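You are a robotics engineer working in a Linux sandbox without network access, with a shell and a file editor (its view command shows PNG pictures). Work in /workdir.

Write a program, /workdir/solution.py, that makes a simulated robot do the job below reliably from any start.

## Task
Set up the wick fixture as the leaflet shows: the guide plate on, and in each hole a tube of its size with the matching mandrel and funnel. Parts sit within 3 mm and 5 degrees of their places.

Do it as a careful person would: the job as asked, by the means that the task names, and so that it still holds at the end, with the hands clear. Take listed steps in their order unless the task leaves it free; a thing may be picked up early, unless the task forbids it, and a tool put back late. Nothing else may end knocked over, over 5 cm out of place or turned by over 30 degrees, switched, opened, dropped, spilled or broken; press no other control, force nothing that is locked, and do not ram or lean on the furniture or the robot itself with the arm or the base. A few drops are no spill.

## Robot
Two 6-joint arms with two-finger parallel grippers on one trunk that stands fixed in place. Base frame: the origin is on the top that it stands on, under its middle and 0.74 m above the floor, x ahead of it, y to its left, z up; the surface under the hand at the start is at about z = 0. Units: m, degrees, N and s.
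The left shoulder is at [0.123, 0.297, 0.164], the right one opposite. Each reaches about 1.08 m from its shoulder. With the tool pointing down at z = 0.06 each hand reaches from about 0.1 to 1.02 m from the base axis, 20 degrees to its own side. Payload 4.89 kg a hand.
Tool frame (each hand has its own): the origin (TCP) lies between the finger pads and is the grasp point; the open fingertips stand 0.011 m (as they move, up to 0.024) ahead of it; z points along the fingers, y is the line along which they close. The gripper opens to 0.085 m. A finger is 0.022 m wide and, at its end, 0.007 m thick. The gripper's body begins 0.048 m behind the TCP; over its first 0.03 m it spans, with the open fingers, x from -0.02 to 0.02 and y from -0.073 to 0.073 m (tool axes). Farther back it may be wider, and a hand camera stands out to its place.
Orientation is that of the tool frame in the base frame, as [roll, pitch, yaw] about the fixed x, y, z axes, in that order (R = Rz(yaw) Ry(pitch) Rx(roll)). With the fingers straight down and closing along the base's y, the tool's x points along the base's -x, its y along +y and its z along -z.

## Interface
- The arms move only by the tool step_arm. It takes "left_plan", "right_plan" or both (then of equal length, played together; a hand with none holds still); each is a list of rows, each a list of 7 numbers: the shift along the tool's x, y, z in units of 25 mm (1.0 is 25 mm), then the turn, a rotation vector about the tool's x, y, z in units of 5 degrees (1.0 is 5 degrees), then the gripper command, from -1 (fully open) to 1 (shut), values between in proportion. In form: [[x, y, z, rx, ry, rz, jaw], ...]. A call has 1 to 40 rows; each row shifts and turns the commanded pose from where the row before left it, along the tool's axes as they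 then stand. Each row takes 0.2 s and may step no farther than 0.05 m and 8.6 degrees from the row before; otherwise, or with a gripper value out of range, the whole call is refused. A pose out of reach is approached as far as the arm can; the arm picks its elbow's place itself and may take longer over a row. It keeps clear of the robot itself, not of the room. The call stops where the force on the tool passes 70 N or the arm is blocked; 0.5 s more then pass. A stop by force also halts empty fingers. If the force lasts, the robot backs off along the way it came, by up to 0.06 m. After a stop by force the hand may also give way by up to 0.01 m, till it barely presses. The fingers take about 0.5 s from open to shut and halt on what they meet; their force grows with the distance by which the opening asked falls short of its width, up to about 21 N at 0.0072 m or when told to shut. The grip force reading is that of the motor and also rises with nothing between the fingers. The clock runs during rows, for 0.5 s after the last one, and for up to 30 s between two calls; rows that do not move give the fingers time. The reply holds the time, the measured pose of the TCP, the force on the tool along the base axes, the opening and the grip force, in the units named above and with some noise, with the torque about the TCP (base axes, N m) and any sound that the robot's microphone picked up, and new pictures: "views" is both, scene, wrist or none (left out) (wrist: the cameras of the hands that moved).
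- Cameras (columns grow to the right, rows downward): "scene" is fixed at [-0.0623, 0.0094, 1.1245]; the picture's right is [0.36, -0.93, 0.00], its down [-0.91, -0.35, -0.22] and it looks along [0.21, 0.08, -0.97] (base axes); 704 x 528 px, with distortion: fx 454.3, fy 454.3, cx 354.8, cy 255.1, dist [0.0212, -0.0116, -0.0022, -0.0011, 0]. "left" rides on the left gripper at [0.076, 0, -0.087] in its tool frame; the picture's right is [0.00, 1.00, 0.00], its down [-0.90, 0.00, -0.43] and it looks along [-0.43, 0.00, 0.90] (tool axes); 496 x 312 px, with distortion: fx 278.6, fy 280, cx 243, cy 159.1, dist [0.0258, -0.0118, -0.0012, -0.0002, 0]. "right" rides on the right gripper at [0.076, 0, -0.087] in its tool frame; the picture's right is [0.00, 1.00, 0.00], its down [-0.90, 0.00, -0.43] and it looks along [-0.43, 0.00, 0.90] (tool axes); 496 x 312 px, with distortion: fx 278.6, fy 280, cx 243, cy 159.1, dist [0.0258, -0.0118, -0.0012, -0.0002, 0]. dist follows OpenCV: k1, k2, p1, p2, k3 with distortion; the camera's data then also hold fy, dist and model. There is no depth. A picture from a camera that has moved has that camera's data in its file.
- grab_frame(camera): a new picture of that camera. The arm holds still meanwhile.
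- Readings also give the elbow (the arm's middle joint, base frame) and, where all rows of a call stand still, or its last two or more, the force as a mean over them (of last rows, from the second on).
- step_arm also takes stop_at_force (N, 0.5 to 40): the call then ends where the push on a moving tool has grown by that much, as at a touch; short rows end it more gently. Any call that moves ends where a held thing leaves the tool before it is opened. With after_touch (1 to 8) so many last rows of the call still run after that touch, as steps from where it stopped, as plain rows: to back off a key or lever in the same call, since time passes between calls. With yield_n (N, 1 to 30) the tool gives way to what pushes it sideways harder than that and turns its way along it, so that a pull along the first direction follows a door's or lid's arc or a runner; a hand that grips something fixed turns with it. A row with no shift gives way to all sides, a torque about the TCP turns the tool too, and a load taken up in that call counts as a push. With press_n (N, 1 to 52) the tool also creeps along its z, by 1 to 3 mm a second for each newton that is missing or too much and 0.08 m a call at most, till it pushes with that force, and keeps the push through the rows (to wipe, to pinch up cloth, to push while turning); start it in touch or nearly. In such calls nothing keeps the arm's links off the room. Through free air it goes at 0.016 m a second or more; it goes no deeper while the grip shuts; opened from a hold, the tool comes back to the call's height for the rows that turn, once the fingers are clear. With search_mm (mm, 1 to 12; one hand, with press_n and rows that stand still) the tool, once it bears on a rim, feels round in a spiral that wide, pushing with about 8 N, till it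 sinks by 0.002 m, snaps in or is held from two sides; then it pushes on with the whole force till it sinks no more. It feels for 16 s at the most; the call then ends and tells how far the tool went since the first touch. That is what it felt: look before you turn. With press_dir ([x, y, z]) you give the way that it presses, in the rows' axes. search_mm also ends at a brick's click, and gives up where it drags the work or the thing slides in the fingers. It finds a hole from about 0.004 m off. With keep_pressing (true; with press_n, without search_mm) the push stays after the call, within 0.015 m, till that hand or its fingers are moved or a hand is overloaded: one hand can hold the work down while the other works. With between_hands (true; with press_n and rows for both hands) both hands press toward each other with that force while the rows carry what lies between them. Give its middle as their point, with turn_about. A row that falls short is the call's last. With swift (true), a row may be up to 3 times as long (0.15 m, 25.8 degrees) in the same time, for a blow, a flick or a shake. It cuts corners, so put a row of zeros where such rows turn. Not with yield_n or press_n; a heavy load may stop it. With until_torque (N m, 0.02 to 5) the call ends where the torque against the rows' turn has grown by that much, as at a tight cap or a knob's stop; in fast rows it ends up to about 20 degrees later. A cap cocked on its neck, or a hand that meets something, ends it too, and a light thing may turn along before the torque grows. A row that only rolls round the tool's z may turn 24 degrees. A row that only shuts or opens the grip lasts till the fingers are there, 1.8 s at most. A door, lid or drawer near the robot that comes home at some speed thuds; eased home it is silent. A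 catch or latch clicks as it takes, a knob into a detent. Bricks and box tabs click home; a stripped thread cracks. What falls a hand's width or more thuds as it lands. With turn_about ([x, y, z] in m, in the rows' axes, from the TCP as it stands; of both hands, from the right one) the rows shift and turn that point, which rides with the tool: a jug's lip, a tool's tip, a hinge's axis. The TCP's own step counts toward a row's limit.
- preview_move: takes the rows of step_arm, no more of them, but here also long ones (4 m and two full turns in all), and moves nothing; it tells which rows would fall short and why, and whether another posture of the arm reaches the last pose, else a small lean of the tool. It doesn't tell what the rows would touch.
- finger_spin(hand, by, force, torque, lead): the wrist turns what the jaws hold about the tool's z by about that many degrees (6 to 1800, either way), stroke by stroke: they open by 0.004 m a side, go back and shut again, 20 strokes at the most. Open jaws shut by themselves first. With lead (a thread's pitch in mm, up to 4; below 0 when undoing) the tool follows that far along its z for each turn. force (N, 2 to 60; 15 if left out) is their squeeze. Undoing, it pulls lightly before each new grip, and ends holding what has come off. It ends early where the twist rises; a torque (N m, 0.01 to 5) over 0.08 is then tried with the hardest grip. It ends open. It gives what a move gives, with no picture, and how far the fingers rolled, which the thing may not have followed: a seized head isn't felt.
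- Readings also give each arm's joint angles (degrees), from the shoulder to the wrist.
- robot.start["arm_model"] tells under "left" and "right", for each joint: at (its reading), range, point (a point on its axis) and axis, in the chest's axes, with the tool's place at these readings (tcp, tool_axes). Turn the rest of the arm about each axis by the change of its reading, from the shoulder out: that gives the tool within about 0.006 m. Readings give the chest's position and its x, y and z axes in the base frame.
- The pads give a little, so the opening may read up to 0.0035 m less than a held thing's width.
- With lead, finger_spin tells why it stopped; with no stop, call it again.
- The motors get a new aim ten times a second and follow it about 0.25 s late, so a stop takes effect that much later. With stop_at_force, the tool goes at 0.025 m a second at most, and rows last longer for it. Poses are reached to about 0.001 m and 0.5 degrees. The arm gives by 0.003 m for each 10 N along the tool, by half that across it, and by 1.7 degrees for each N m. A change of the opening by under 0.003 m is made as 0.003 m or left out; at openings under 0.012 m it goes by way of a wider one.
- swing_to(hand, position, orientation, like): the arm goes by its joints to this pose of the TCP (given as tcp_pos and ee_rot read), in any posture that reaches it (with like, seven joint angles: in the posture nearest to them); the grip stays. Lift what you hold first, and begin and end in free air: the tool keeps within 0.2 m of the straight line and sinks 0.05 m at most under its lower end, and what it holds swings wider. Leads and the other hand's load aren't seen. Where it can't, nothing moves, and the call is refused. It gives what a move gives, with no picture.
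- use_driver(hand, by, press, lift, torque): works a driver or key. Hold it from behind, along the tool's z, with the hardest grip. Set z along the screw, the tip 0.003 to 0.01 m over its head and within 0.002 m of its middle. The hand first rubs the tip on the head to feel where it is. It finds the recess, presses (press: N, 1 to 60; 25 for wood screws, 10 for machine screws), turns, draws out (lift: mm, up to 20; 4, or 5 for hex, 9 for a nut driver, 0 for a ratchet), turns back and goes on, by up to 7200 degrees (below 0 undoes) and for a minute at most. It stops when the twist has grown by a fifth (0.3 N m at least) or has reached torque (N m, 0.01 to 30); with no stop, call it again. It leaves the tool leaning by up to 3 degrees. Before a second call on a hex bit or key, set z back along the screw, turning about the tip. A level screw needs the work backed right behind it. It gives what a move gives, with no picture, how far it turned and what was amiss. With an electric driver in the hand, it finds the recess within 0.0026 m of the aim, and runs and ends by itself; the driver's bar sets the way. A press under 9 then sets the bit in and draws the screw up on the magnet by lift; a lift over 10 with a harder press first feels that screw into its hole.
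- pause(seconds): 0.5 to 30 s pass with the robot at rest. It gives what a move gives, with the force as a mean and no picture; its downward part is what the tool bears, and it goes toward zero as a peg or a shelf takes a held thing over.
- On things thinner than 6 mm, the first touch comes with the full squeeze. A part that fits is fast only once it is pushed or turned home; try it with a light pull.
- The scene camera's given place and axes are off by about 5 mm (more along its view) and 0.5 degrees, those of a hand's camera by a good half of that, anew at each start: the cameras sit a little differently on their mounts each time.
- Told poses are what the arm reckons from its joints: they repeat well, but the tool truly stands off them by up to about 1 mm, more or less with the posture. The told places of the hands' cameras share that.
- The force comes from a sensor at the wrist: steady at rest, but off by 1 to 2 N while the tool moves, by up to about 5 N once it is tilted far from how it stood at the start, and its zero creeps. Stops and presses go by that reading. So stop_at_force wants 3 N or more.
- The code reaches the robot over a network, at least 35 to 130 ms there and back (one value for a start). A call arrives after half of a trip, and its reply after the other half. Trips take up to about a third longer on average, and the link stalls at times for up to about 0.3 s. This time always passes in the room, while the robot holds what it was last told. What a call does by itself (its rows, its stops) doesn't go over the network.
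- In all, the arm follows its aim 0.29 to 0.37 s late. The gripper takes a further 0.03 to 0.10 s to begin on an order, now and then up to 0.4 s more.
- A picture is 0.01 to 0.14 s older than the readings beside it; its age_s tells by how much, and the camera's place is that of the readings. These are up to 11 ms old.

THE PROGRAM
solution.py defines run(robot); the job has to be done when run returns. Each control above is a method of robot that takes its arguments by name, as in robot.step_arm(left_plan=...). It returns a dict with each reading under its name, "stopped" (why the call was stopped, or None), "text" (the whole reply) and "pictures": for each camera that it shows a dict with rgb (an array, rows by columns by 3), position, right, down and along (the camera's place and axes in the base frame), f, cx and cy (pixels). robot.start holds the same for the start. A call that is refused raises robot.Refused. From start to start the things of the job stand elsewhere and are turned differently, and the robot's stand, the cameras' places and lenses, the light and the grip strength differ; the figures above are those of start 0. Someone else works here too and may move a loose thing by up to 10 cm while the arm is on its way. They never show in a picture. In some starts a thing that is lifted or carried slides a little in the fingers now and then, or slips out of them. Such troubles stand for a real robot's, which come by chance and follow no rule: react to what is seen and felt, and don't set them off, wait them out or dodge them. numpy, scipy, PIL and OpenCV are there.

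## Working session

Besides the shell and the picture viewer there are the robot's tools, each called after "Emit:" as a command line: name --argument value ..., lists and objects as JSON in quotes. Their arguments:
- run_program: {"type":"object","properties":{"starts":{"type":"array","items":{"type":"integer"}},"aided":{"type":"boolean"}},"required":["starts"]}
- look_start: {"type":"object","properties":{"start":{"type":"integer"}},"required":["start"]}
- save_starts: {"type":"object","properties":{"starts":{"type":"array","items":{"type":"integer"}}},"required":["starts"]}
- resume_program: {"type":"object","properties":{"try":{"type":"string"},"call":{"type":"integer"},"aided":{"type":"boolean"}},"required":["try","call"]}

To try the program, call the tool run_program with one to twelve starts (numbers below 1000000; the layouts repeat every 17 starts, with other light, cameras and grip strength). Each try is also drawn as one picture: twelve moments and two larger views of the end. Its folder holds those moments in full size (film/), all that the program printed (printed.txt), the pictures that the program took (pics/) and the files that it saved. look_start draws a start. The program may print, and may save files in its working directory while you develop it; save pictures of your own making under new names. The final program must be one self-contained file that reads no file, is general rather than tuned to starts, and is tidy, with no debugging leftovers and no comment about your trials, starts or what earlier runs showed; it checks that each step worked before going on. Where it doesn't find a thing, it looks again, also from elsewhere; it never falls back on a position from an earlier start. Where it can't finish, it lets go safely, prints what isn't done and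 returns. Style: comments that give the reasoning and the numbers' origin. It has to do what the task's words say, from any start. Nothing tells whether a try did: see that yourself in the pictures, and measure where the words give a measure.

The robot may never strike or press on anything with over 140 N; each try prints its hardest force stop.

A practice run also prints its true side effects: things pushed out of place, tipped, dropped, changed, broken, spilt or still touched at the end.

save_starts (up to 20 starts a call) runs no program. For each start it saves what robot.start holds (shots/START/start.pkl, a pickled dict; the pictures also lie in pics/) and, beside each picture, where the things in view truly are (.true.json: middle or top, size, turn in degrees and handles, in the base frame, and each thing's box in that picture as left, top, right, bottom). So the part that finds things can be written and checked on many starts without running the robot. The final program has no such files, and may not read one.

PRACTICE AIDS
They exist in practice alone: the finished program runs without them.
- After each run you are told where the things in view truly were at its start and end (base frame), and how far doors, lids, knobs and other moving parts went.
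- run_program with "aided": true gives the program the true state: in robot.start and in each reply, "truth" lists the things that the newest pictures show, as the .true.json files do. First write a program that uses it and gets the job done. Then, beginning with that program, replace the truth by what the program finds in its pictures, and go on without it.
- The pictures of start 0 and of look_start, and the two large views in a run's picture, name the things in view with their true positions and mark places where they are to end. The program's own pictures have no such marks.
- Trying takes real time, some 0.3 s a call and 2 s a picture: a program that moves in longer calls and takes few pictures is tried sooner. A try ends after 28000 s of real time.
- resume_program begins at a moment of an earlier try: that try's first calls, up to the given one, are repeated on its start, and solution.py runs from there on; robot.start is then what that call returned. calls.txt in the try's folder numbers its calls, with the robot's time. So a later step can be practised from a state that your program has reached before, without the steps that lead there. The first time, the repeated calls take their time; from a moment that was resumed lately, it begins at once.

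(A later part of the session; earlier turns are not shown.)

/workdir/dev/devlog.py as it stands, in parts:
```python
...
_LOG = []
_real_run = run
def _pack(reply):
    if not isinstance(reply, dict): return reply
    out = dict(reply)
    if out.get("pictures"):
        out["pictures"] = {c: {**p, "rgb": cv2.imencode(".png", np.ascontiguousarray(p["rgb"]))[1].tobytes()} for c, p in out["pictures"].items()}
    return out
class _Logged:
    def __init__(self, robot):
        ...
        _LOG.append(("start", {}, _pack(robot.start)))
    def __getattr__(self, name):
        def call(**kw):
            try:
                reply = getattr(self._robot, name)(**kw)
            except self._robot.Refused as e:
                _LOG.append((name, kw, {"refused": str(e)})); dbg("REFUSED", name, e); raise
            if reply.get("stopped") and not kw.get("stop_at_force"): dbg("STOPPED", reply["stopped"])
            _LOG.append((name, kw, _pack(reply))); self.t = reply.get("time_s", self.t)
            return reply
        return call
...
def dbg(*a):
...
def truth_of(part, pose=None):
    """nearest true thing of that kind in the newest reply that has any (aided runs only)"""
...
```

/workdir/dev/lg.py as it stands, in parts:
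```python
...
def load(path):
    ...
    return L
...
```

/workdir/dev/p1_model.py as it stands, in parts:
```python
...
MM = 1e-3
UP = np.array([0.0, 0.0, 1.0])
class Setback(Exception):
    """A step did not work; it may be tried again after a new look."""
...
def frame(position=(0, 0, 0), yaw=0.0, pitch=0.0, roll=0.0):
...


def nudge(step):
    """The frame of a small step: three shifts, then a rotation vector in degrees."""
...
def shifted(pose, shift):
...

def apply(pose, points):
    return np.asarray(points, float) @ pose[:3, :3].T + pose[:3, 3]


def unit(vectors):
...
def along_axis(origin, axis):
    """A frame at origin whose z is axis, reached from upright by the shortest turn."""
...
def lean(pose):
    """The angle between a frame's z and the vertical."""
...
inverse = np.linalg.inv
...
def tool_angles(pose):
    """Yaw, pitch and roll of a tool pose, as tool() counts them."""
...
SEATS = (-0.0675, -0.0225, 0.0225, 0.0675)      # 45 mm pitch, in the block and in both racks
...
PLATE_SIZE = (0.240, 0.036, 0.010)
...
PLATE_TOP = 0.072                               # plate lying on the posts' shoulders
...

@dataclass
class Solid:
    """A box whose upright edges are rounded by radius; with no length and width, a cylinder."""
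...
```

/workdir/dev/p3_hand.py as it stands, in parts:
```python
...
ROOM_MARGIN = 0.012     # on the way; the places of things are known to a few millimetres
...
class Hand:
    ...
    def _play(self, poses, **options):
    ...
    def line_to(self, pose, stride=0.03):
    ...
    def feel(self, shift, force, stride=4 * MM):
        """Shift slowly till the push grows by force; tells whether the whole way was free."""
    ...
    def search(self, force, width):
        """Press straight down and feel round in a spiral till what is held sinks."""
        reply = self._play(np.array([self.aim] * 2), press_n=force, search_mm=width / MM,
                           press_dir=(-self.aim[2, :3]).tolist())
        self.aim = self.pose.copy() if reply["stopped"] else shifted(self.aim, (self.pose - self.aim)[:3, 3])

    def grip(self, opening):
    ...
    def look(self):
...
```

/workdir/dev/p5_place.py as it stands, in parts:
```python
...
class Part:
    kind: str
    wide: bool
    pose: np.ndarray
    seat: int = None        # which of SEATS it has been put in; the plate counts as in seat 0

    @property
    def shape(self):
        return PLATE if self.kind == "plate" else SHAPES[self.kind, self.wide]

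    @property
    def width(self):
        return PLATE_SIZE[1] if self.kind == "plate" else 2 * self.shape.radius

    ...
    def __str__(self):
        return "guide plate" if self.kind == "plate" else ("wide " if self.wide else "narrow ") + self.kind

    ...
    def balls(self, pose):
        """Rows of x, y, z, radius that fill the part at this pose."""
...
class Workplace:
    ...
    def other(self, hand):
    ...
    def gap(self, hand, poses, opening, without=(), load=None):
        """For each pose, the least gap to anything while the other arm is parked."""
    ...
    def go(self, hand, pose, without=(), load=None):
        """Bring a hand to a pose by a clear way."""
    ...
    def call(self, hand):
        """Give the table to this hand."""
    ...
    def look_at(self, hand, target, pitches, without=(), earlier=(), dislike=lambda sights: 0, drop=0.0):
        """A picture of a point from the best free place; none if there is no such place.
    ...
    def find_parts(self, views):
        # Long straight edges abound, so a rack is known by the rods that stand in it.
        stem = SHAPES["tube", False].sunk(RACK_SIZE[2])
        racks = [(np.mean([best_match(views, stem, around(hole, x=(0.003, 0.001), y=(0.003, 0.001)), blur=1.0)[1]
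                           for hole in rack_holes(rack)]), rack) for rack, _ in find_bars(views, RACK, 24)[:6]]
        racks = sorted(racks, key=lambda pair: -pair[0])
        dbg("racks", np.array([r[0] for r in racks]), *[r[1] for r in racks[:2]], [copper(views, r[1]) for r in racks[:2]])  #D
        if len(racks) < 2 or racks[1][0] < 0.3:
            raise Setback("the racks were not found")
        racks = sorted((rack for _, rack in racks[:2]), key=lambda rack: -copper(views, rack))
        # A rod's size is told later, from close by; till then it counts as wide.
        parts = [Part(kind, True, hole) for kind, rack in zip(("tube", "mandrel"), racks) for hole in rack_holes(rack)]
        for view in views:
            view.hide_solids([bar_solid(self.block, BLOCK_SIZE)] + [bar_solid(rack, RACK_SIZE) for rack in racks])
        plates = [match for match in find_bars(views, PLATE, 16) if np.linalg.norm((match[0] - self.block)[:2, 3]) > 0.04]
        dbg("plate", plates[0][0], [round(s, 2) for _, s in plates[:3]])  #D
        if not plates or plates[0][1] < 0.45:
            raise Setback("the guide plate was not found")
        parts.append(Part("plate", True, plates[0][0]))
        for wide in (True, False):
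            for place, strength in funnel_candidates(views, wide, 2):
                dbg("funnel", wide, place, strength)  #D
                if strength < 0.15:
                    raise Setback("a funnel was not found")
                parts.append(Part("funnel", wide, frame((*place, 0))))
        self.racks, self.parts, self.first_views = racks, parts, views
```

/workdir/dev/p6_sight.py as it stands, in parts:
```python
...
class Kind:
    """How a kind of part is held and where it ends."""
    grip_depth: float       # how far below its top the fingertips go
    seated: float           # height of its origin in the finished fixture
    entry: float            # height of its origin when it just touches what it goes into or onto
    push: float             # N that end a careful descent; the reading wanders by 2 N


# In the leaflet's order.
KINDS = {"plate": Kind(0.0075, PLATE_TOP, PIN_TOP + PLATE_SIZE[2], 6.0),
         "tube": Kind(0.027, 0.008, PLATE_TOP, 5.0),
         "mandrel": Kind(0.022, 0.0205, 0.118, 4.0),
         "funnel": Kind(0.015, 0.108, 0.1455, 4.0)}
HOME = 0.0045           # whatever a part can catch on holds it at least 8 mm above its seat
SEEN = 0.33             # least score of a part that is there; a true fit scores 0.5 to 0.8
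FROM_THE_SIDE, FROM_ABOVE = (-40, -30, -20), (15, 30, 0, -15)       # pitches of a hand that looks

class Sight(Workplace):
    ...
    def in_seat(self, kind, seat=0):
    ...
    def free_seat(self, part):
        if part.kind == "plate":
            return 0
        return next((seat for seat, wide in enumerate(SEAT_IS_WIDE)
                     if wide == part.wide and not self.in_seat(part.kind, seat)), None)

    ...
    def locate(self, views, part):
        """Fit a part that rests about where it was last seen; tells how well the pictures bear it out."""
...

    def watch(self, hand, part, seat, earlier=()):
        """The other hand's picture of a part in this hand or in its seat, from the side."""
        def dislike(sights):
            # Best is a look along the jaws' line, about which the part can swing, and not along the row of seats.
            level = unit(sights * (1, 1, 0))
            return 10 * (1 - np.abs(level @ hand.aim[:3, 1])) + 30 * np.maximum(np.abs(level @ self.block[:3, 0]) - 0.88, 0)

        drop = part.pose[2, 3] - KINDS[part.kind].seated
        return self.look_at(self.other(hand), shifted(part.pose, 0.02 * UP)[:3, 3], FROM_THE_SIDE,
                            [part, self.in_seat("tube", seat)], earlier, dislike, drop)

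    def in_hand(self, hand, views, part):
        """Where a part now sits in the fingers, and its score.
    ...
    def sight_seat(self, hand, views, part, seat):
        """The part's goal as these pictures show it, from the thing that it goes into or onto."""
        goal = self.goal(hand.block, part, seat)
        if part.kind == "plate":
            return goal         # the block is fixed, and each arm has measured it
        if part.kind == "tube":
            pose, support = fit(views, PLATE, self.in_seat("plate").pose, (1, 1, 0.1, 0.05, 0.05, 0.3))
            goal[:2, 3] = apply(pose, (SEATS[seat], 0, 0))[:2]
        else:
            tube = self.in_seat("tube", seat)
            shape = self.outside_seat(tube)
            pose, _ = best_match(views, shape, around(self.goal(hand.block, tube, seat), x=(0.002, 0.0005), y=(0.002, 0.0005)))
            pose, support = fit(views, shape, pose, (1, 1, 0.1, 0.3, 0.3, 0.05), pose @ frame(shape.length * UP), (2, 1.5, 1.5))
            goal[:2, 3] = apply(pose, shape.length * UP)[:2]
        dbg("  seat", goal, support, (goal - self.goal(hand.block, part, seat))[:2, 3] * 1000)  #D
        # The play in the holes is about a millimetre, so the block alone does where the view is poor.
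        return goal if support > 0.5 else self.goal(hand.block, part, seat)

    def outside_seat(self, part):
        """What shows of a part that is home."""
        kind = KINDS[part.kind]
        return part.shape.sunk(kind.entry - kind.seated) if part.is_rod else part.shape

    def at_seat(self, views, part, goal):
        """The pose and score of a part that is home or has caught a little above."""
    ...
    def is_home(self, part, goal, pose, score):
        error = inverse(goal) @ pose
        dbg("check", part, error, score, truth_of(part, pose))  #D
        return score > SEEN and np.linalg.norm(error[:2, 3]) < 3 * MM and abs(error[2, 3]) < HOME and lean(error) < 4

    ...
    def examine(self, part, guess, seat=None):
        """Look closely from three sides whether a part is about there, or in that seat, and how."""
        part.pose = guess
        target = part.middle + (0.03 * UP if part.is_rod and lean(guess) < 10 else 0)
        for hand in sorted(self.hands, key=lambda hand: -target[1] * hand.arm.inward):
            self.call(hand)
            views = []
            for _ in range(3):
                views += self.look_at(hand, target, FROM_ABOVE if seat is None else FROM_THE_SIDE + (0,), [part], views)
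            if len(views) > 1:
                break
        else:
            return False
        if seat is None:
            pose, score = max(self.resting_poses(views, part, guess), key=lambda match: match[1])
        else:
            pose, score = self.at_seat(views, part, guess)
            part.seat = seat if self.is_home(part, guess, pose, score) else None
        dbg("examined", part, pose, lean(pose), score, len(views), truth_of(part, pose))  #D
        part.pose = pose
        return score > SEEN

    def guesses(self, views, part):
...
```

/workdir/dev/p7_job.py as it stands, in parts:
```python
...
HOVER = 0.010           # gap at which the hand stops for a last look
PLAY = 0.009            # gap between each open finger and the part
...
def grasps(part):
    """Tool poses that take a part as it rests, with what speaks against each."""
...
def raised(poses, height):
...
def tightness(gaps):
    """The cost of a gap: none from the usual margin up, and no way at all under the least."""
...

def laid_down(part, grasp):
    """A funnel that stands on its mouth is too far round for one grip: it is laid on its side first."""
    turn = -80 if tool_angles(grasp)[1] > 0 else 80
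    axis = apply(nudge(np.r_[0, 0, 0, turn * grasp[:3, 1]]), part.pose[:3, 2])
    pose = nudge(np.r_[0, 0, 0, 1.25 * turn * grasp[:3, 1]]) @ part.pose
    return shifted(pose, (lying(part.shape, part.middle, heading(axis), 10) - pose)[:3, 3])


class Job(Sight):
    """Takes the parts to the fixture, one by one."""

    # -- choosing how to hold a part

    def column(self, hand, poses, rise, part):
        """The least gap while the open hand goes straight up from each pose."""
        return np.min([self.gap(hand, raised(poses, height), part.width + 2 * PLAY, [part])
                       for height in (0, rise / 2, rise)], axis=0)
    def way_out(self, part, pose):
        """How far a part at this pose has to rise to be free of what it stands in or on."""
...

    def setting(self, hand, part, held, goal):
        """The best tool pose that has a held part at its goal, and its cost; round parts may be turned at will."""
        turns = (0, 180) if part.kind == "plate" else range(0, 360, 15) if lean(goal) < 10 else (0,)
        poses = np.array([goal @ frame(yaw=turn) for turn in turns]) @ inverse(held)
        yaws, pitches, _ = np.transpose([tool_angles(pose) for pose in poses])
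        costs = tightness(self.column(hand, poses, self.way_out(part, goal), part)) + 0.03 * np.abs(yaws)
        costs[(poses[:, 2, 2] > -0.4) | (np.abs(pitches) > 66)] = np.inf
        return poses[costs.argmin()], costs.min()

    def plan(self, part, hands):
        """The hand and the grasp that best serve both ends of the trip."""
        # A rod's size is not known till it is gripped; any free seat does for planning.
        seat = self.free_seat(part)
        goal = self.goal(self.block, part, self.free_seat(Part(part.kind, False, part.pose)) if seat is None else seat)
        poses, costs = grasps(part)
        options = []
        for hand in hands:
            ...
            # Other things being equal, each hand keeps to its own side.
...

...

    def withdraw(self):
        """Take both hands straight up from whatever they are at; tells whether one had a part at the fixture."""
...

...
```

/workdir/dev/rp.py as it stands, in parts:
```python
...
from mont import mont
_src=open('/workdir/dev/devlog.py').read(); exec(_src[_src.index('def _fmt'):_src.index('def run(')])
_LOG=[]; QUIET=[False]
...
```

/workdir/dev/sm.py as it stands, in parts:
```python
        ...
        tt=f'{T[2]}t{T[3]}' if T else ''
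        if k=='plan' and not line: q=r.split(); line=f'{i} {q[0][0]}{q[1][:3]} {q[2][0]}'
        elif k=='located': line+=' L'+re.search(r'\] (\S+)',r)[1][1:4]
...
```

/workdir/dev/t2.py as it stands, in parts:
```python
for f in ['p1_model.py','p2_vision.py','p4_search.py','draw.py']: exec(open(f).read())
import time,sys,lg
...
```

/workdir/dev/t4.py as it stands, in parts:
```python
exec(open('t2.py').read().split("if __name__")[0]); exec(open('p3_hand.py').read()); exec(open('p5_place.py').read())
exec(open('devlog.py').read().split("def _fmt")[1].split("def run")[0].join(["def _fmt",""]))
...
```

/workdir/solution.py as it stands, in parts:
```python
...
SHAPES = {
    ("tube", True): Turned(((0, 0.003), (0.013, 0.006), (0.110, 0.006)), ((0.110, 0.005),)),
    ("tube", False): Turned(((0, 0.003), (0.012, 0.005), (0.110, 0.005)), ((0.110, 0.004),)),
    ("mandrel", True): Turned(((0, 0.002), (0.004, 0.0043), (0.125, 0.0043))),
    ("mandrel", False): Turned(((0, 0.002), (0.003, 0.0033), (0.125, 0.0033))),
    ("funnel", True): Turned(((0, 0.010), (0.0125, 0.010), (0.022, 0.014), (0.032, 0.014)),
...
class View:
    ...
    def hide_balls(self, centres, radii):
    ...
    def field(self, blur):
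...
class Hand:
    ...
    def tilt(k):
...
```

```bash
cd /workdir/dev; cat > slips.py <<'EOF'
import pickle,glob,sys,numpy as np
for d in sys.argv[1:]:
  for f in sorted(glob.glob(f'/workdir/runs/{d}*/log.pkl')):
    L=pickle.load(open(f,'rb')); g={}
    for i,(n,k,r) in enumerate(L):
        if n!='step_arm' or 'refused' in r: continue
        s='left' if 'left_plan' in k else 'right'; shut=k[s+'_plan'][-1][6]>0.99
        if shut and s not in g: g[s]=(np.array(r[s+'_tcp_pos']),r['time_s'],r[s+'_gripper_width'])
        if not shut: g.pop(s,None)
        if r['stopped'] and 'left the tool' in r['stopped']:
            print(f.split('/')[-2],i,s,'w',g[s][2],'moved',np.round((np.array(r[s+'_tcp_pos'])-g[s][0])*1000),'dt',round(r['time_s']-g[s][1],1),r['stopped'][:18],r[s+'_gripper_width'],[x for x in r['text'].split('\n') if 'sound' in x or 'hear' in x or 'thud' in x])
EOF
python slips.py 013 014 015 016 017 018; grep -n "SETBACK\|examined\|fallen" ../runs/018_start56/debug.txt | sed -n 23,34p | cut -c1-420
```

```text
016_start43 262 right w 0.0068 moved [-0.  0. 50.] dt 1.5 stopped in row 5 ( 0.0 []
016_start46 393 right w 0.0272 moved [ 48.   9. 166.] dt 4.3 stopped in row 8 ( 0.0 ['heard: thud']
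017_start39 296 right w 0.0086 moved [ 1.  0. 55.] dt 1.5 stopped in row 5 ( 0.0 []
017_start39 407 right w 0.0274 moved [ -0.   0. 110.] dt 2.5 stopped in row 3 ( 0.0 []
018_start48 101 left w 0.036 moved [ 82. 111.  78.] dt 3.9 stopped in row 6 ( 0.0 []
018_start48 165 left w 0.036 moved [ 65. -76. 134.] dt 3.3 stopped in row 5 ( 0.0 []
018_start56 1485 left w 0.0099 moved [ -0.  -0. 192.] dt 2.9 stopped in row 5 ( 0.0 []
018_start57 322 right w 0.0068 moved [-1.  0. 55.] dt 1.6 stopped in row 5 ( 0.0 []
472:[1160 t3441] SETBACK narrow tube the narrow tube does not go home T[narrow [1.2,0.6,-4.7] tilt 2 yaw -90.0]
473:[1171 t3462] examined narrow tube [400.1,268.9,0.4][90.1,-1.4,1.1] 1.807 0.424 3 T[narrow [1.2,0.6,-4.7] tilt 2 yaw -90.0]
504:[1241 t3688] SETBACK narrow tube the narrow tube does not go home T[wide [-5.6,44.2,29.7] tilt 3 yaw 91.0]
505:[1252 t3707] examined narrow tube [394.4,268.2,34.7][90.2,0.0,-0.0] 0.007702 0.03577 3 T[wide [-5.6,44.2,29.7] tilt 3 yaw 91.0]
506:[1279 t3729]    fallen [(0.46, '[531.3,243.4,5.0][0.0,90.0,-156.5]'), (0.45, '[531.4,244.1,5.0][0.0,90.0,-156.5]'), (0.43, '[766.8,-680.7,2.9][155.0,78.0,0.0]'), (0.41, '[760.6,-683.2,2.9][152.0,78.0,0.0]'), (0.35, '[786.1,-700.4,59.3][-34.5,60.0,180.0]'), (0.33, '[699.8,-639.3,2.6][158.0,60.0,0.0]')]
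507:[1290 t3763] examined narrow tube [432.7,290.7,3.8][-23.4,88.7,2.9] 88.75 0.5447 3 T[narrow [-0.0,0.3,0.0] tilt 90 yaw -117.0]
538:[1360 t4018] SETBACK narrow tube the narrow tube does not go home T[narrow [-16.9,7.8,-0.9] tilt 90 yaw -116.0]
539:[1371 t4036] examined narrow tube [448.1,277.5,14.2][157.6,84.3,179.2] 95.66 0.4515 3 T[narrow [-0.0,-1.6,3.8] tilt 90 yaw -116.0]
576:[1460 t4317] SETBACK narrow tube the narrow tube does not go home T[narrow [-12.9,6.3,3.1] tilt 90 yaw -115.0]
577:[1471 t4333] examined narrow tube [465.7,275.5,4.7][-25.3,89.3,-0.1] 89.27 0.5996 3 T[narrow [0.4,1.1,0.4] tilt 90 yaw -115.0]
586:[1485 t4347] SETBACK narrow tube stopped in row 5 (left hand): the held thing left the tool; the commanded pose is now the measured one T[narrow [-54.7,24.5,0.4] tilt 90 yaw -118.0]
587:[1496 t4363] examined narrow tube [501.3,263.0,8.2][162.8,89.2,-169.9] 90.78 0.3925 3 T[narrow [-19.9,10.7,2.5] tilt 90 yaw -118.0]
```

```bash
cd /workdir/dev; python - <<'EOF'
import lg
L=lg.load('018_start56')
for t in L[1297][2]['truth'][:6]: print(t)
print([i for i in range(1279,1504) if L[i][0]=='grab_frame'])
EOF
python lg.py 018_start56 "[1284,1287,1290,1365,1368,1371,1490,1493,1496]" 3 1.0
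```

```text
{'name': 'guide plate', 'centre': [0.347, -0.081, 0.035], 'size': [0.24, 0.036, 0.01], 'yaw': -108.0, 'tilt': 0, 'foot_top_z': [0.03, 0.04]}
{'name': 'wide copper tube', 'centre': [0.4, 0.224, 0.06], 'size': [0.012, 0.012, 0.11], 'yaw': 91.0, 'tilt': 3, 'foot_top_z': [0.005, 0.115]}
{'name': 'thick mandrel', 'centre': [0.4, -0.293, 0.068], 'size': [0.009, 0.009, 0.125], 'yaw': -90.0, 'tilt': 0, 'foot_top_z': [0.005, 0.13]}
{'name': 'wide funnel', 'centre': [0.515, -0.442, 0.016], 'size': [0.028, 0.027, 0.032], 'yaw': 10.0, 'tilt': 0, 'foot_top_z': [0.0, 0.032]}
{'name': 'narrow copper tube', 'centre': [0.482, 0.266, 0.005], 'size': [0.01, 0.01, 0.11], 'yaw': -117.0, 'tilt': 90, 'foot_top_z': [-0.002, 0.012]}
{'name': 'thin mandrel', 'centre': [0.4, -0.384, 0.068], 'size': [0.007, 0.007, 0.125], 'yaw': -90.0, 'tilt': 1, 'foot_top_z': [0.005, 0.13]}
[1279, 1284, 1287, 1290, 1294, 1297, 1301, 1307, 1308, 1322, 1323, 1337, 1338, 1342, 1365, 1368, 1371, 1375, 1378, 1382, 1388, 1389, 1393, 1399, 1400, 1415, 1416, 1420, 1426, 1427, 1442, 1443, 1465, 1468, 1471, 1475, 1478, 1482, 1490, 1493, 1496, 1500, 1503]
```

View /workdir/tmp/m.png

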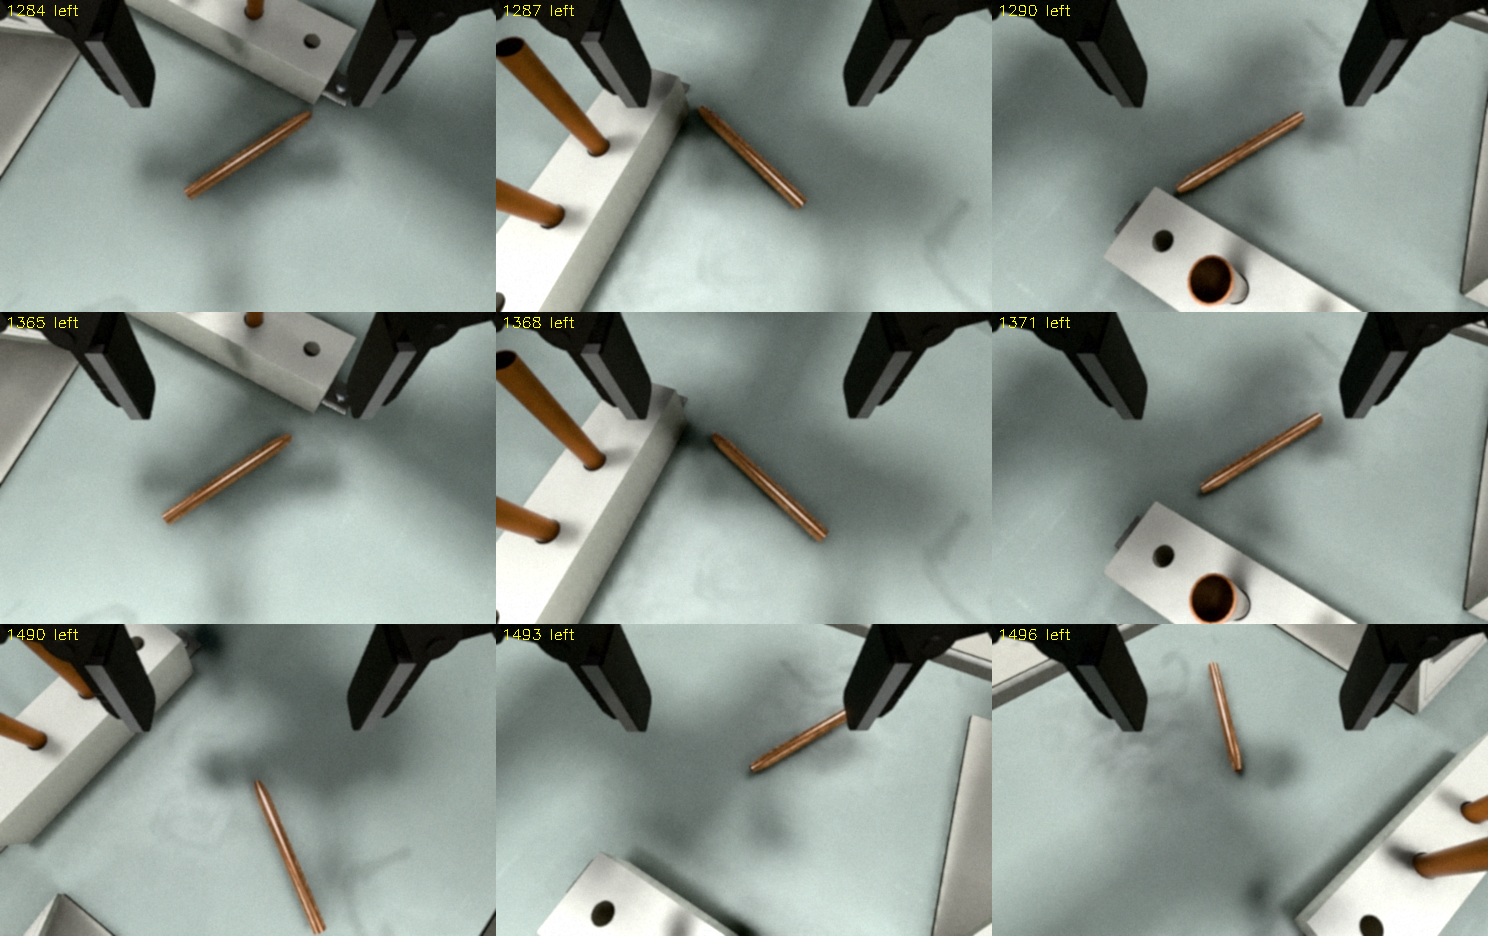

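```bash
cd /workdir/dev; cp p7_job.py old_p7_v1.txt; cp p6_sight.py old_p6_v1.txt; python - <<'EOF'
import re
def sub(f,a,b,n=1):
    s=open(f).read(); assert s.count(a)>=1,(f,a); open(f,'w').write(s.replace(a,b) if n==0 else s.replace(a,b,n))
# ---- hand
sub('p3_hand.py','''        reply = self._play(np.array([self.aim] * 2), press_n=force, search_mm=width / MM,
                           press_dir=(-self.aim[2, :3]).tolist())
        self.aim = self.pose.copy() if reply["stopped"] else shifted(self.aim, (self.pose - self.aim)[:3, 3])
''','''        self._play(np.array([self.aim] * 2), press_n=force, search_mm=width / MM, press_dir=(-self.aim[2, :3]).tolist())
        self.aim = self.pose.copy()

    def rock(self, upright, pivot, force):
        """Press straight down and rock about a point, out from upright and back, till what is held sinks.

        The turns of the spiral are 0.6 degrees apart, which is the play of a tube at the block,
        and those on the way back lie between them.
        """
        start = shifted(upright, pivot - apply(upright @ inverse(self.pose), pivot))
        slopes = 0.25 * np.sqrt(np.arange(112))
        tilts = slopes * np.exp(2j * np.pi * slopes / 0.6)
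        poses = np.array([turned_about(start, pivot, (tilt.real, tilt.imag, 0)) for tilt in np.r_[tilts, -tilts[::-1]]])
        for first in range(0, len(poses), 8):
            reply = self._play(poses[first:first + 8], press_n=force, press_dir=(-self.aim[2, :3]).tolist())
            if reply["stopped"] or (self.aim - self.pose)[2, 3] > 3 * MM:
                break
        dbg("  rocked", first + 8, self.force)  #D
        self.aim = self.pose.copy() if reply["stopped"] else shifted(self.aim, (self.pose - self.aim)[2, 3] * UP)
''')
sub('p1_model.py','''def apply(pose, points):''','''def turned_about(pose, pivot, turn):
    """A pose turned about a point by a rotation vector in the base frame."""
    return nudge(np.r_[pivot, turn]) @ shifted(pose, -np.asarray(pivot))


def apply(pose, points):''')
# ---- part
sub('p5_place.py','''    wide: bool
    pose: np.ndarray
    seat: int = None        # which of SEATS it has been put in; the plate counts as in seat 0
''','''    wide: bool              # None for a rod till the fingers have measured it
    pose: np.ndarray
    seat: int = None        # which of SEATS it has been put in; the plate counts as in seat 0
    held: np.ndarray = None                         # its pose in the tool frame while it is gripped
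    tried: list = field(default_factory=list)       # the grasps chosen for it so far
''')
sub('p5_place.py','SHAPES[self.kind, self.wide]\n','SHAPES[self.kind, self.wide is not False]\n')
sub('p5_place.py','''        return "guide plate" if self.kind == "plate" else ("wide " if self.wide else "narrow ") + self.kind''','''        return {True: "wide ", False: "narrow ", None: ""}[self.wide] + self.kind''')
sub('p5_place.py','''        # A rod's size is told later, from close by; till then it counts as wide.
        parts = [Part(kind, True, hole)''','''        parts = [Part(kind, None, hole)''')
sub('p5_place.py','Part("plate", True,','Part("plate", None,')
# ---- sight
sub('p6_sight.py','''    push: float             # N that end a careful descent; the reading wanders by 2 N
''','''    push: float             # N that end a careful descent; the reading wanders by 2 N
    slack: float = 0.0045   # how far from its seat's height it counts as home; a catch holds it 8 mm or more above
    seen: float = SEEN      # least score in its seat
''')
sub('p6_sight.py','''@dataclass
class Kind:''','''SEEN = 0.33             # least score of a part that is there; a true fit scores 0.45 to 0.9


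@dataclass
class Kind:''')
sub('p6_sight.py','''# In the leaflet's order.
''','''# In the leaflet's order.  A mandrel can only catch on its tube's rim, and little of it shows when home.
''')
sub('p6_sight.py','0.118, 4.0),','0.118, 4.0, slack=0.010, seen=0.23),')
sub('p6_sight.py','''HOME = 0.0045           # whatever a part can catch on holds it at least 8 mm above its seat
SEEN = 0.33             # least score of a part that is there; a true fit scores 0.5 to 0.8
''','')
sub('p6_sight.py','if wide == part.wide and not','if part.wide in (wide, None) and not')
sub('p6_sight.py','''        return score > SEEN and np.linalg.norm(error[:2, 3]) < 3 * MM and abs(error[2, 3]) < HOME and lean(error) < 4''',
'''        kind = KINDS[part.kind]
        return (score > kind.seen and np.linalg.norm(error[:2, 3]) < 3 * MM and abs(error[2, 3]) < kind.slack
                and lean(error) < (1.5 if part.kind == "plate" else 4))''')
sub('p6_sight.py','''        part.pose = pose
        return score > SEEN
''','''        part.pose = pose
        return score > SEEN or part.seat is not None
''')
sub('p6_sight.py','''    def watch(self, hand, part, seat, earlier=()):
        """The other hand's picture of a part in this hand or in its seat, from the side."""
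        def dislike(sights):
            # Best is a look along the jaws' line, about which the part can swing, and not along the row of seats.
            level = unit(sights * (1, 1, 0))
            return 10 * (1 - np.abs(level @ hand.aim[:3, 1])) + 30 * np.maximum(np.abs(level @ self.block[:3, 0]) - 0.88, 0)

        drop = part.pose[2, 3] - KINDS[part.kind].seated
        return self.look_at(self.other(hand), shifted(part.pose, 0.02 * UP)[:3, 3], FROM_THE_SIDE,
                            [part, self.in_seat("tube", seat)], earlier, dislike, drop)
''','''    def watch(self, hand, part, seat):
        """The other hand's pictures of a part in this hand over its seat, from two sides."""
        def dislike(sights):
            # Best is a look along the jaws' line, about which the part can swing, and not along the row of seats.
            level = unit(sights * (1, 1, 0))
            return 10 * (1 - np.abs(level @ hand.aim[:3, 1])) + 30 * np.maximum(np.abs(level @ self.block[:3, 0]) - 0.88, 0)

        views = []
        for _ in range(2):
            views += self.look_at(self.other(hand), shifted(part.pose, 0.02 * UP)[:3, 3], FROM_THE_SIDE,
                                  [part, self.in_seat("tube", seat)], views, dislike, part.pose[2, 3] - KINDS[part.kind].seated)
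        return views
''')
sub('p6_sight.py','''            goal[:2, 3] = apply(pose, (SEATS[seat], 0, 0))[:2]
''','''            if support < 0.35:
                raise Setback("the plate is not seen on its posts")
            goal[:2, 3] = apply(pose, (SEATS[seat], 0, 0))[:2]
''')
s=open('p7_job.py').read()
a=s.index('def laid_down'); b=s.index('class Job')
s=s[:a]+'''def tipped_over(part, grasp):
    """A funnel that stands on its mouth is too far round for one grip, so it is first put on its side."""
    return turned_about(part.pose, part.middle, (-80 if tool_angles(grasp)[1] > 0 else 80) * grasp[:3, 1])


'''+s[b:]
a=s.index('    def plan('); b=s.index('    def withdraw(')
s=s[:a]+'''    def plan(self, part, hands, failed):
        """The hand and the grasp that best serve both ends of the trip; those that failed come later."""
        seat = self.free_seat(part)
        if seat is None:
            raise Setback(f"there is no seat left for a {part}")
        poses, costs = grasps(part)
        options = []
        for hand in hands:
            total = costs + tightness(self.column(hand, poses, KINDS[part.kind].grip_depth + HOVER, part))
            # Other things being equal, each hand keeps to its own side.
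            total += 2 * (part.pose[1, 3] * hand.arm.inward < 0)
            options += [(cost + 6 * failed.count((hand, index)), hand, index) for index, cost in enumerate(total)]
        best = np.inf, None, None
        for cost, hand, index in sorted(options, key=lambda option: option[0]):
            if cost < best[0]:
                goal = tipped_over(part, poses[index]) if lean(part.pose) > 150 else self.goal(self.block, part, seat)
                cost += self.setting(hand, part, inverse(poses[index]) @ part.pose, goal)[1]
                best = min(best, (cost, hand, index), key=lambda option: option[0])
        cost, hand, index = best
        if hand is None:
            raise Setback(f"no hand can take the {part} where it is")
        dbg("plan", part, hand.side, cost, poses[index][:3, 3], tool_angles(poses[index]))  #D
        part.tried.append((hand, index))
        return hand, poses[index]

    # -- moving a part

    def approach(self, part):
        """Bring an open hand over a part, looking twice on the way; returns the hand and the grasp."""
        above = KINDS[part.kind].grip_depth + HOVER if lean(part.pose) < 10 else 0.045
        failed = list(part.tried)
        hand, grasp = self.plan(part, self.hands, failed)
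        self.call(hand)
        stands = np.array([raised(grasp, above) @ frame((0, 0, -0.05)), raised(grasp, above + 0.05)])
        self.go(hand, stands[int(self.gap(hand, stands[:1], hand.opening)[0] < ROOM_MARGIN)])
        hand.grip(part.width + 2 * PLAY)
        views = [self.look(hand, [part])]
        if self.locate(views, part) < 0.4:
            raise Setback(f"the {part} is not where it was")
        _, grasp = self.plan(part, [hand], failed)
        self.go(hand, raised(grasp, above))
        views.append(self.look(hand, [part]))
        before = part.pose
        if self.locate(views[1:], part) < 0.4 or np.linalg.norm((part.pose - before)[:3, 3]) > 5 * MM:
            raise Setback(f"the {part} has moved")
        self.locate(views, part)
        poses, _ = grasps(part)
        grasp = poses[np.linalg.norm((poses - grasp)[:, :3], axis=(1, 2)).argmin()]
        hand.line_to(raised(grasp, above))
        return hand, grasp

    def grip(self, hand, part, grasp):
        """Go down onto a part and take it."""
        hand.feel((grasp - hand.aim)[2, 3] * UP, 4.0)
        if np.linalg.norm((hand.pose - grasp)[:3, 3]) > 2.5 * MM:
            raise Setback(f"the fingers did not get to the {part}")
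        hand.grip(0.0)
        dbg("gripped", hand.opening, hand.force, (hand.pose - grasp)[:3, 3] * 1000)  #D
        if abs(hand.opening - part.width) > 0.0035:
            hand.grip(part.width + 2 * PLAY)
            raise Setback(f"the fingers missed the {part}")
        if part.is_rod:
            # The two sizes are 2 mm apart, and the opening reads them to 0.4 mm.
            part.wide = bool(hand.opening > SHAPES[part.kind, True].radius + SHAPES[part.kind, False].radius + 0.2 * MM)
        part.held = inverse(hand.pose) @ part.pose
        part.held[1, 3] -= apply(inverse(hand.pose), part.middle)[1]        # the jaws have centred it
        self.look(hand)  #D
        dbg("  closed", truth_of(part, hand.pose @ part.held))  #D

    def check_grip(self, hand, part):
        if not hand.holding:
            raise Setback(f"the {part} has slipped out")

    def draw_out(self, hand, part, height):
        """Lift a held part straight up.  One that binds would take other things along, so it is left in."""
        start = hand.aim
        free = hand.feel(height * UP, 8.0, 2 * MM + height / 10)
        self.check_grip(hand, part)
        if not free:
            hand.feel((start - hand.aim)[2, 3] * UP, 8.0)
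            self.let_go(hand, part)
            raise Setback(f"the {part} binds")

    def carry(self, hand, part, pose):
        self.go(hand, pose, [part], part.balls(part.held))
        self.check_grip(hand, part)

    @contextmanager
    def in_the_air(self, hand, part):
        """For a while, count a part where the hand has it, and then again where it last rested."""
        rested, part.pose = part.pose, hand.pose @ part.held
        try:
            yield
        finally:
            part.pose = rested

    def line_up(self, hand, part, seat):
        """Hold a part over its seat and measure both, till they agree; returns the tool pose that has it home."""
        kind = KINDS[part.kind]
        pose, cost = self.setting(hand, part, part.held, self.goal(hand.block, part, seat))
        if np.isinf(cost):
            raise Setback(f"the {part} cannot be set down as it is held")
        for _ in range(4):
            self.carry(hand, part, raised(pose, kind.entry - kind.seated + 2 * HOVER))
            with self.in_the_air(hand, part):
                # A hand's own camera looks along a rod and cannot tell its lean; the plate it sees well.
                views = [] if part.kind == "plate" else self.watch(hand, part, seat)
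                views.append(self.look(hand, [part, self.in_seat("tube", seat)]))
                now, score = self.in_hand(hand, views, part)
            if score < SEEN:
                raise Setback(f"the {part} is not seen in the fingers")
            part.held, balls = inverse(hand.pose) @ now, part.balls(now)
            for view in views:
                view.hide_balls(balls[:, :3], balls[:, 3])
            goal = self.sight_seat(hand, views, part, seat)
            if part.kind == "plate":
                goal = goal @ frame(yaw=180 * (goal[:3, 0] @ now[:3, 0] < 0))
            else:
                goal = frame(goal[:3, 3]) @ inverse(along_axis(now[:3, 3], now[:3, 2])) @ now
            pose = goal @ inverse(part.held)
            dbg("  error", inverse(now) @ goal)  #D
            # A small correction comes out true without another look.
            if np.linalg.norm((now - goal)[:2, 3]) < 7 * MM and lean(now) < 3.5:
                return pose
        raise Setback(f"the {part} does not stay still in the fingers")

    def lower(self, hand, part, pose, rise):
        """Lower a held part till the tool is at pose, feeling it past edges; tells whether it got there."""
        kind, before = KINDS[part.kind], np.inf
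        hand.line_to(raised(pose, rise))
        while True:
            hand.feel(((pose - hand.pose)[2, 3] - kind.slack) * UP, kind.push)
            self.check_grip(hand, part)
            aside, above = np.linalg.norm((hand.pose - pose)[:2, 3]), (hand.pose - pose)[2, 3]
            dbg("  feel", 0, above * 1000, (hand.pose - pose)[:2, 3] * 1000, hand.force, hand.opening)  #D
            if aside > 7 * MM or above < kind.slack or above > before - 2 * MM:
                return aside < 7 * MM and above < kind.slack
            before = above
            # The holes leave half a millimetre of play, and a tube catches at the top of its cone: first on
            # the plate, and 10 mm above its seat on the block, where only a tilt can move its foot.
            if part.kind == "tube" and above < 0.015:
                hand.rock(pose, np.r_[(pose @ part.held)[:2, 3], PLATE_TOP - PLATE_SIZE[2] / 2], kind.push)
            else:
                hand.search(kind.push + 1, 3 * MM)

    def let_go(self, hand, part):
        hand.grip(part.width + 2 * PLAY)
        hand.line_to(raised(hand.aim, KINDS[part.kind].grip_depth + 0.04), 0.02)

    def put(self, hand, part):
        """Seat a held part, and check by eye that it is home."""
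        kind, seat = KINDS[part.kind], self.free_seat(part)
        if seat is None:
            raise Setback(f"there is no seat left for a {part}")
        rise = kind.entry - kind.seated + HOVER
        for _ in range(3):
            pose = self.line_up(hand, part, seat)
            if self.lower(hand, part, pose, rise):
                break
            self.draw_out(hand, part, (pose - hand.pose)[2, 3] + rise)
        else:
            raise Setback(f"the {part} does not go home")
        goal = self.goal(hand.block, part, seat)
        # The plays of plate, tube and funnel add up to nearly 3 mm, and a search leaves them all at one side.
        aside = (goal - hand.pose @ part.held)[:3, 3] * (1, 1, 0)
        if part.kind == "funnel" and np.linalg.norm(aside) > MM:
            hand.feel(aside + 0.5 * MM * UP, kind.push, MM)
        part.pose = goal
        self.let_go(hand, part)
        views = [self.look(eye, [part]) for eye in ([hand] if part.kind == "plate" else self.hands)]
        if not self.is_home(part, goal, *self.at_seat(views, part, goal)):
            raise Setback(f"the {part} does not look home")
        part.seat = seat

    def set_down(self, hand, part, goal):
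        """Put a held part on the table or into its rack, and never let it fall."""
        with suppress(Setback):
            self.call(hand)
            pose, rise = self.setting(hand, part, part.held, goal)[0], self.way_out(part, goal)
            self.carry(hand, part, raised(pose, rise + HOVER))
            self.lower(hand, part, pose, rise)
        if hand.holding:
            hand.feel(-hand.aim[2, 3] * UP, KINDS[part.kind].push, 0.01)
            part.pose = hand.pose @ part.held
            self.let_go(hand, part)

    def place(self, part):
        hand, grasp = self.approach(part)
        self.grip(hand, part, grasp)
        rested = part.pose
        try:
            self.draw_out(hand, part, self.way_out(part, rested) + 0.005)
            if lean(rested) > 150:
                rested = tipped_over(part, grasp)
            else:
                self.put(hand, part)
        finally:
            if hand.holding:
                self.set_down(hand, part, rested)

'''+s[b:]
s=s.replace('def setting(self, hand, part, held, goal):','def setting(self, hand, part, held, goal):')
open('p7_job.py','w').write(s)

# ---- injector
s=open('devlog.py').read()
s=s.replace('''        def call(**kw):
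            try:
''','''        def call(**kw):
            if name == "step_arm" and INJECT:
                reply = self._inject(kw)
                if reply: return reply
            try:
''')
s=s.replace('''    def __getattr__(self, name):''','''        self._rng = np.random.default_rng(int(abs(robot.start["pictures"]["scene"]["rgb"].sum())) % 100000); self._state = {}; self._drops = 0
    def _inject(self, kw):
        """emulate a slip-out early in a carry"""
        key = "left_plan" if "left_plan" in kw else "right_plan"; rows = kw[key]; side = key[:-5]
        if rows[-1][6] < 0.99: self._state.pop(side, None); return
        if side not in self._state:
            part = _JOB[0].now
            self._state[side] = "armed" if self._drops < INJECT["max"] and self._rng.random() < INJECT.get(part.kind, 0) / (1 + 2 * (len(part.tried) > 2)) else "no"; return
        if self._state[side] != "armed" or "stop_at_force" in kw or "press_n" in kw or len(rows) < 3: return
        self._state[side] = "no"; self._drops += 1
        k = int(self._rng.integers(1, min(len(rows) - 1, 9)))
        rows = [list(r) for r in rows[:k + 3]]
        for r in rows[k:]: r[6] = 0.0
        self._robot.step_arm(**{key: rows})
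        reply = dict(self._robot.step_arm(**{key: [[0, 0, 0, 0, 0, 0, 1]]}))
        reply["stopped"] = "INJECTED: the held thing left the tool"
        _LOG.append(("step_arm", kw, _pack(reply))); dbg("INJECT", k)
        return reply
    def __getattr__(self, name):''')
s=s.replace('''_real_run = run
''','''_real_run = run
INJECT = None #INJ
_JOB = [None]
_place = Job.place
def _place2(self, part):
    _JOB[0] = self; self.now = part; return _place(self, part)
Job.place = _place2
''')
open('devlog.py','w').write(s)
EOF
cat > build.sh <<'EOF'
#!/bin/bash
# build.sh dev ['{"max":3,"tube":0.3}'] | final
cd /workdir/dev
if [ "$1" = final ]; then cat p[0-9]_*.py | grep -v '#D$' > ../solution.py; else cat p[0-9]_*.py devlog.py | sed "s/^INJECT = None #INJ/INJECT = ${2:-None}/" > ../solution.py; fi
python -m py_compile ../solution.py && wc -l ../solution.py; rm -rf ../__pycache__
EOF
grep -n "HOME" p*.py; ./build.sh dev; python -m pyflakes ../solution.py 2>/dev/null | head
sed -i "s/if k=='plan' and not line: q=r.split(); line=f'{i} {q\[0\]\[0\]}{q\[1\]\[:3\]} {q\[2\]\[0\]}'/if k=='plan' and not line: q=re.search(r'(plate|tube|mandrel|funnel) (l|r)',r); line=f'{i} {q[1][:3]} {q[2]}'\n        elif k=='rocked': line+=' r'+r.split()[0]/" sm.py; grep -n "rocked" sm.py
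```

```text
1804 ../solution.py
14:        elif k=='rocked': line+=' r'+r.split()[0]
```

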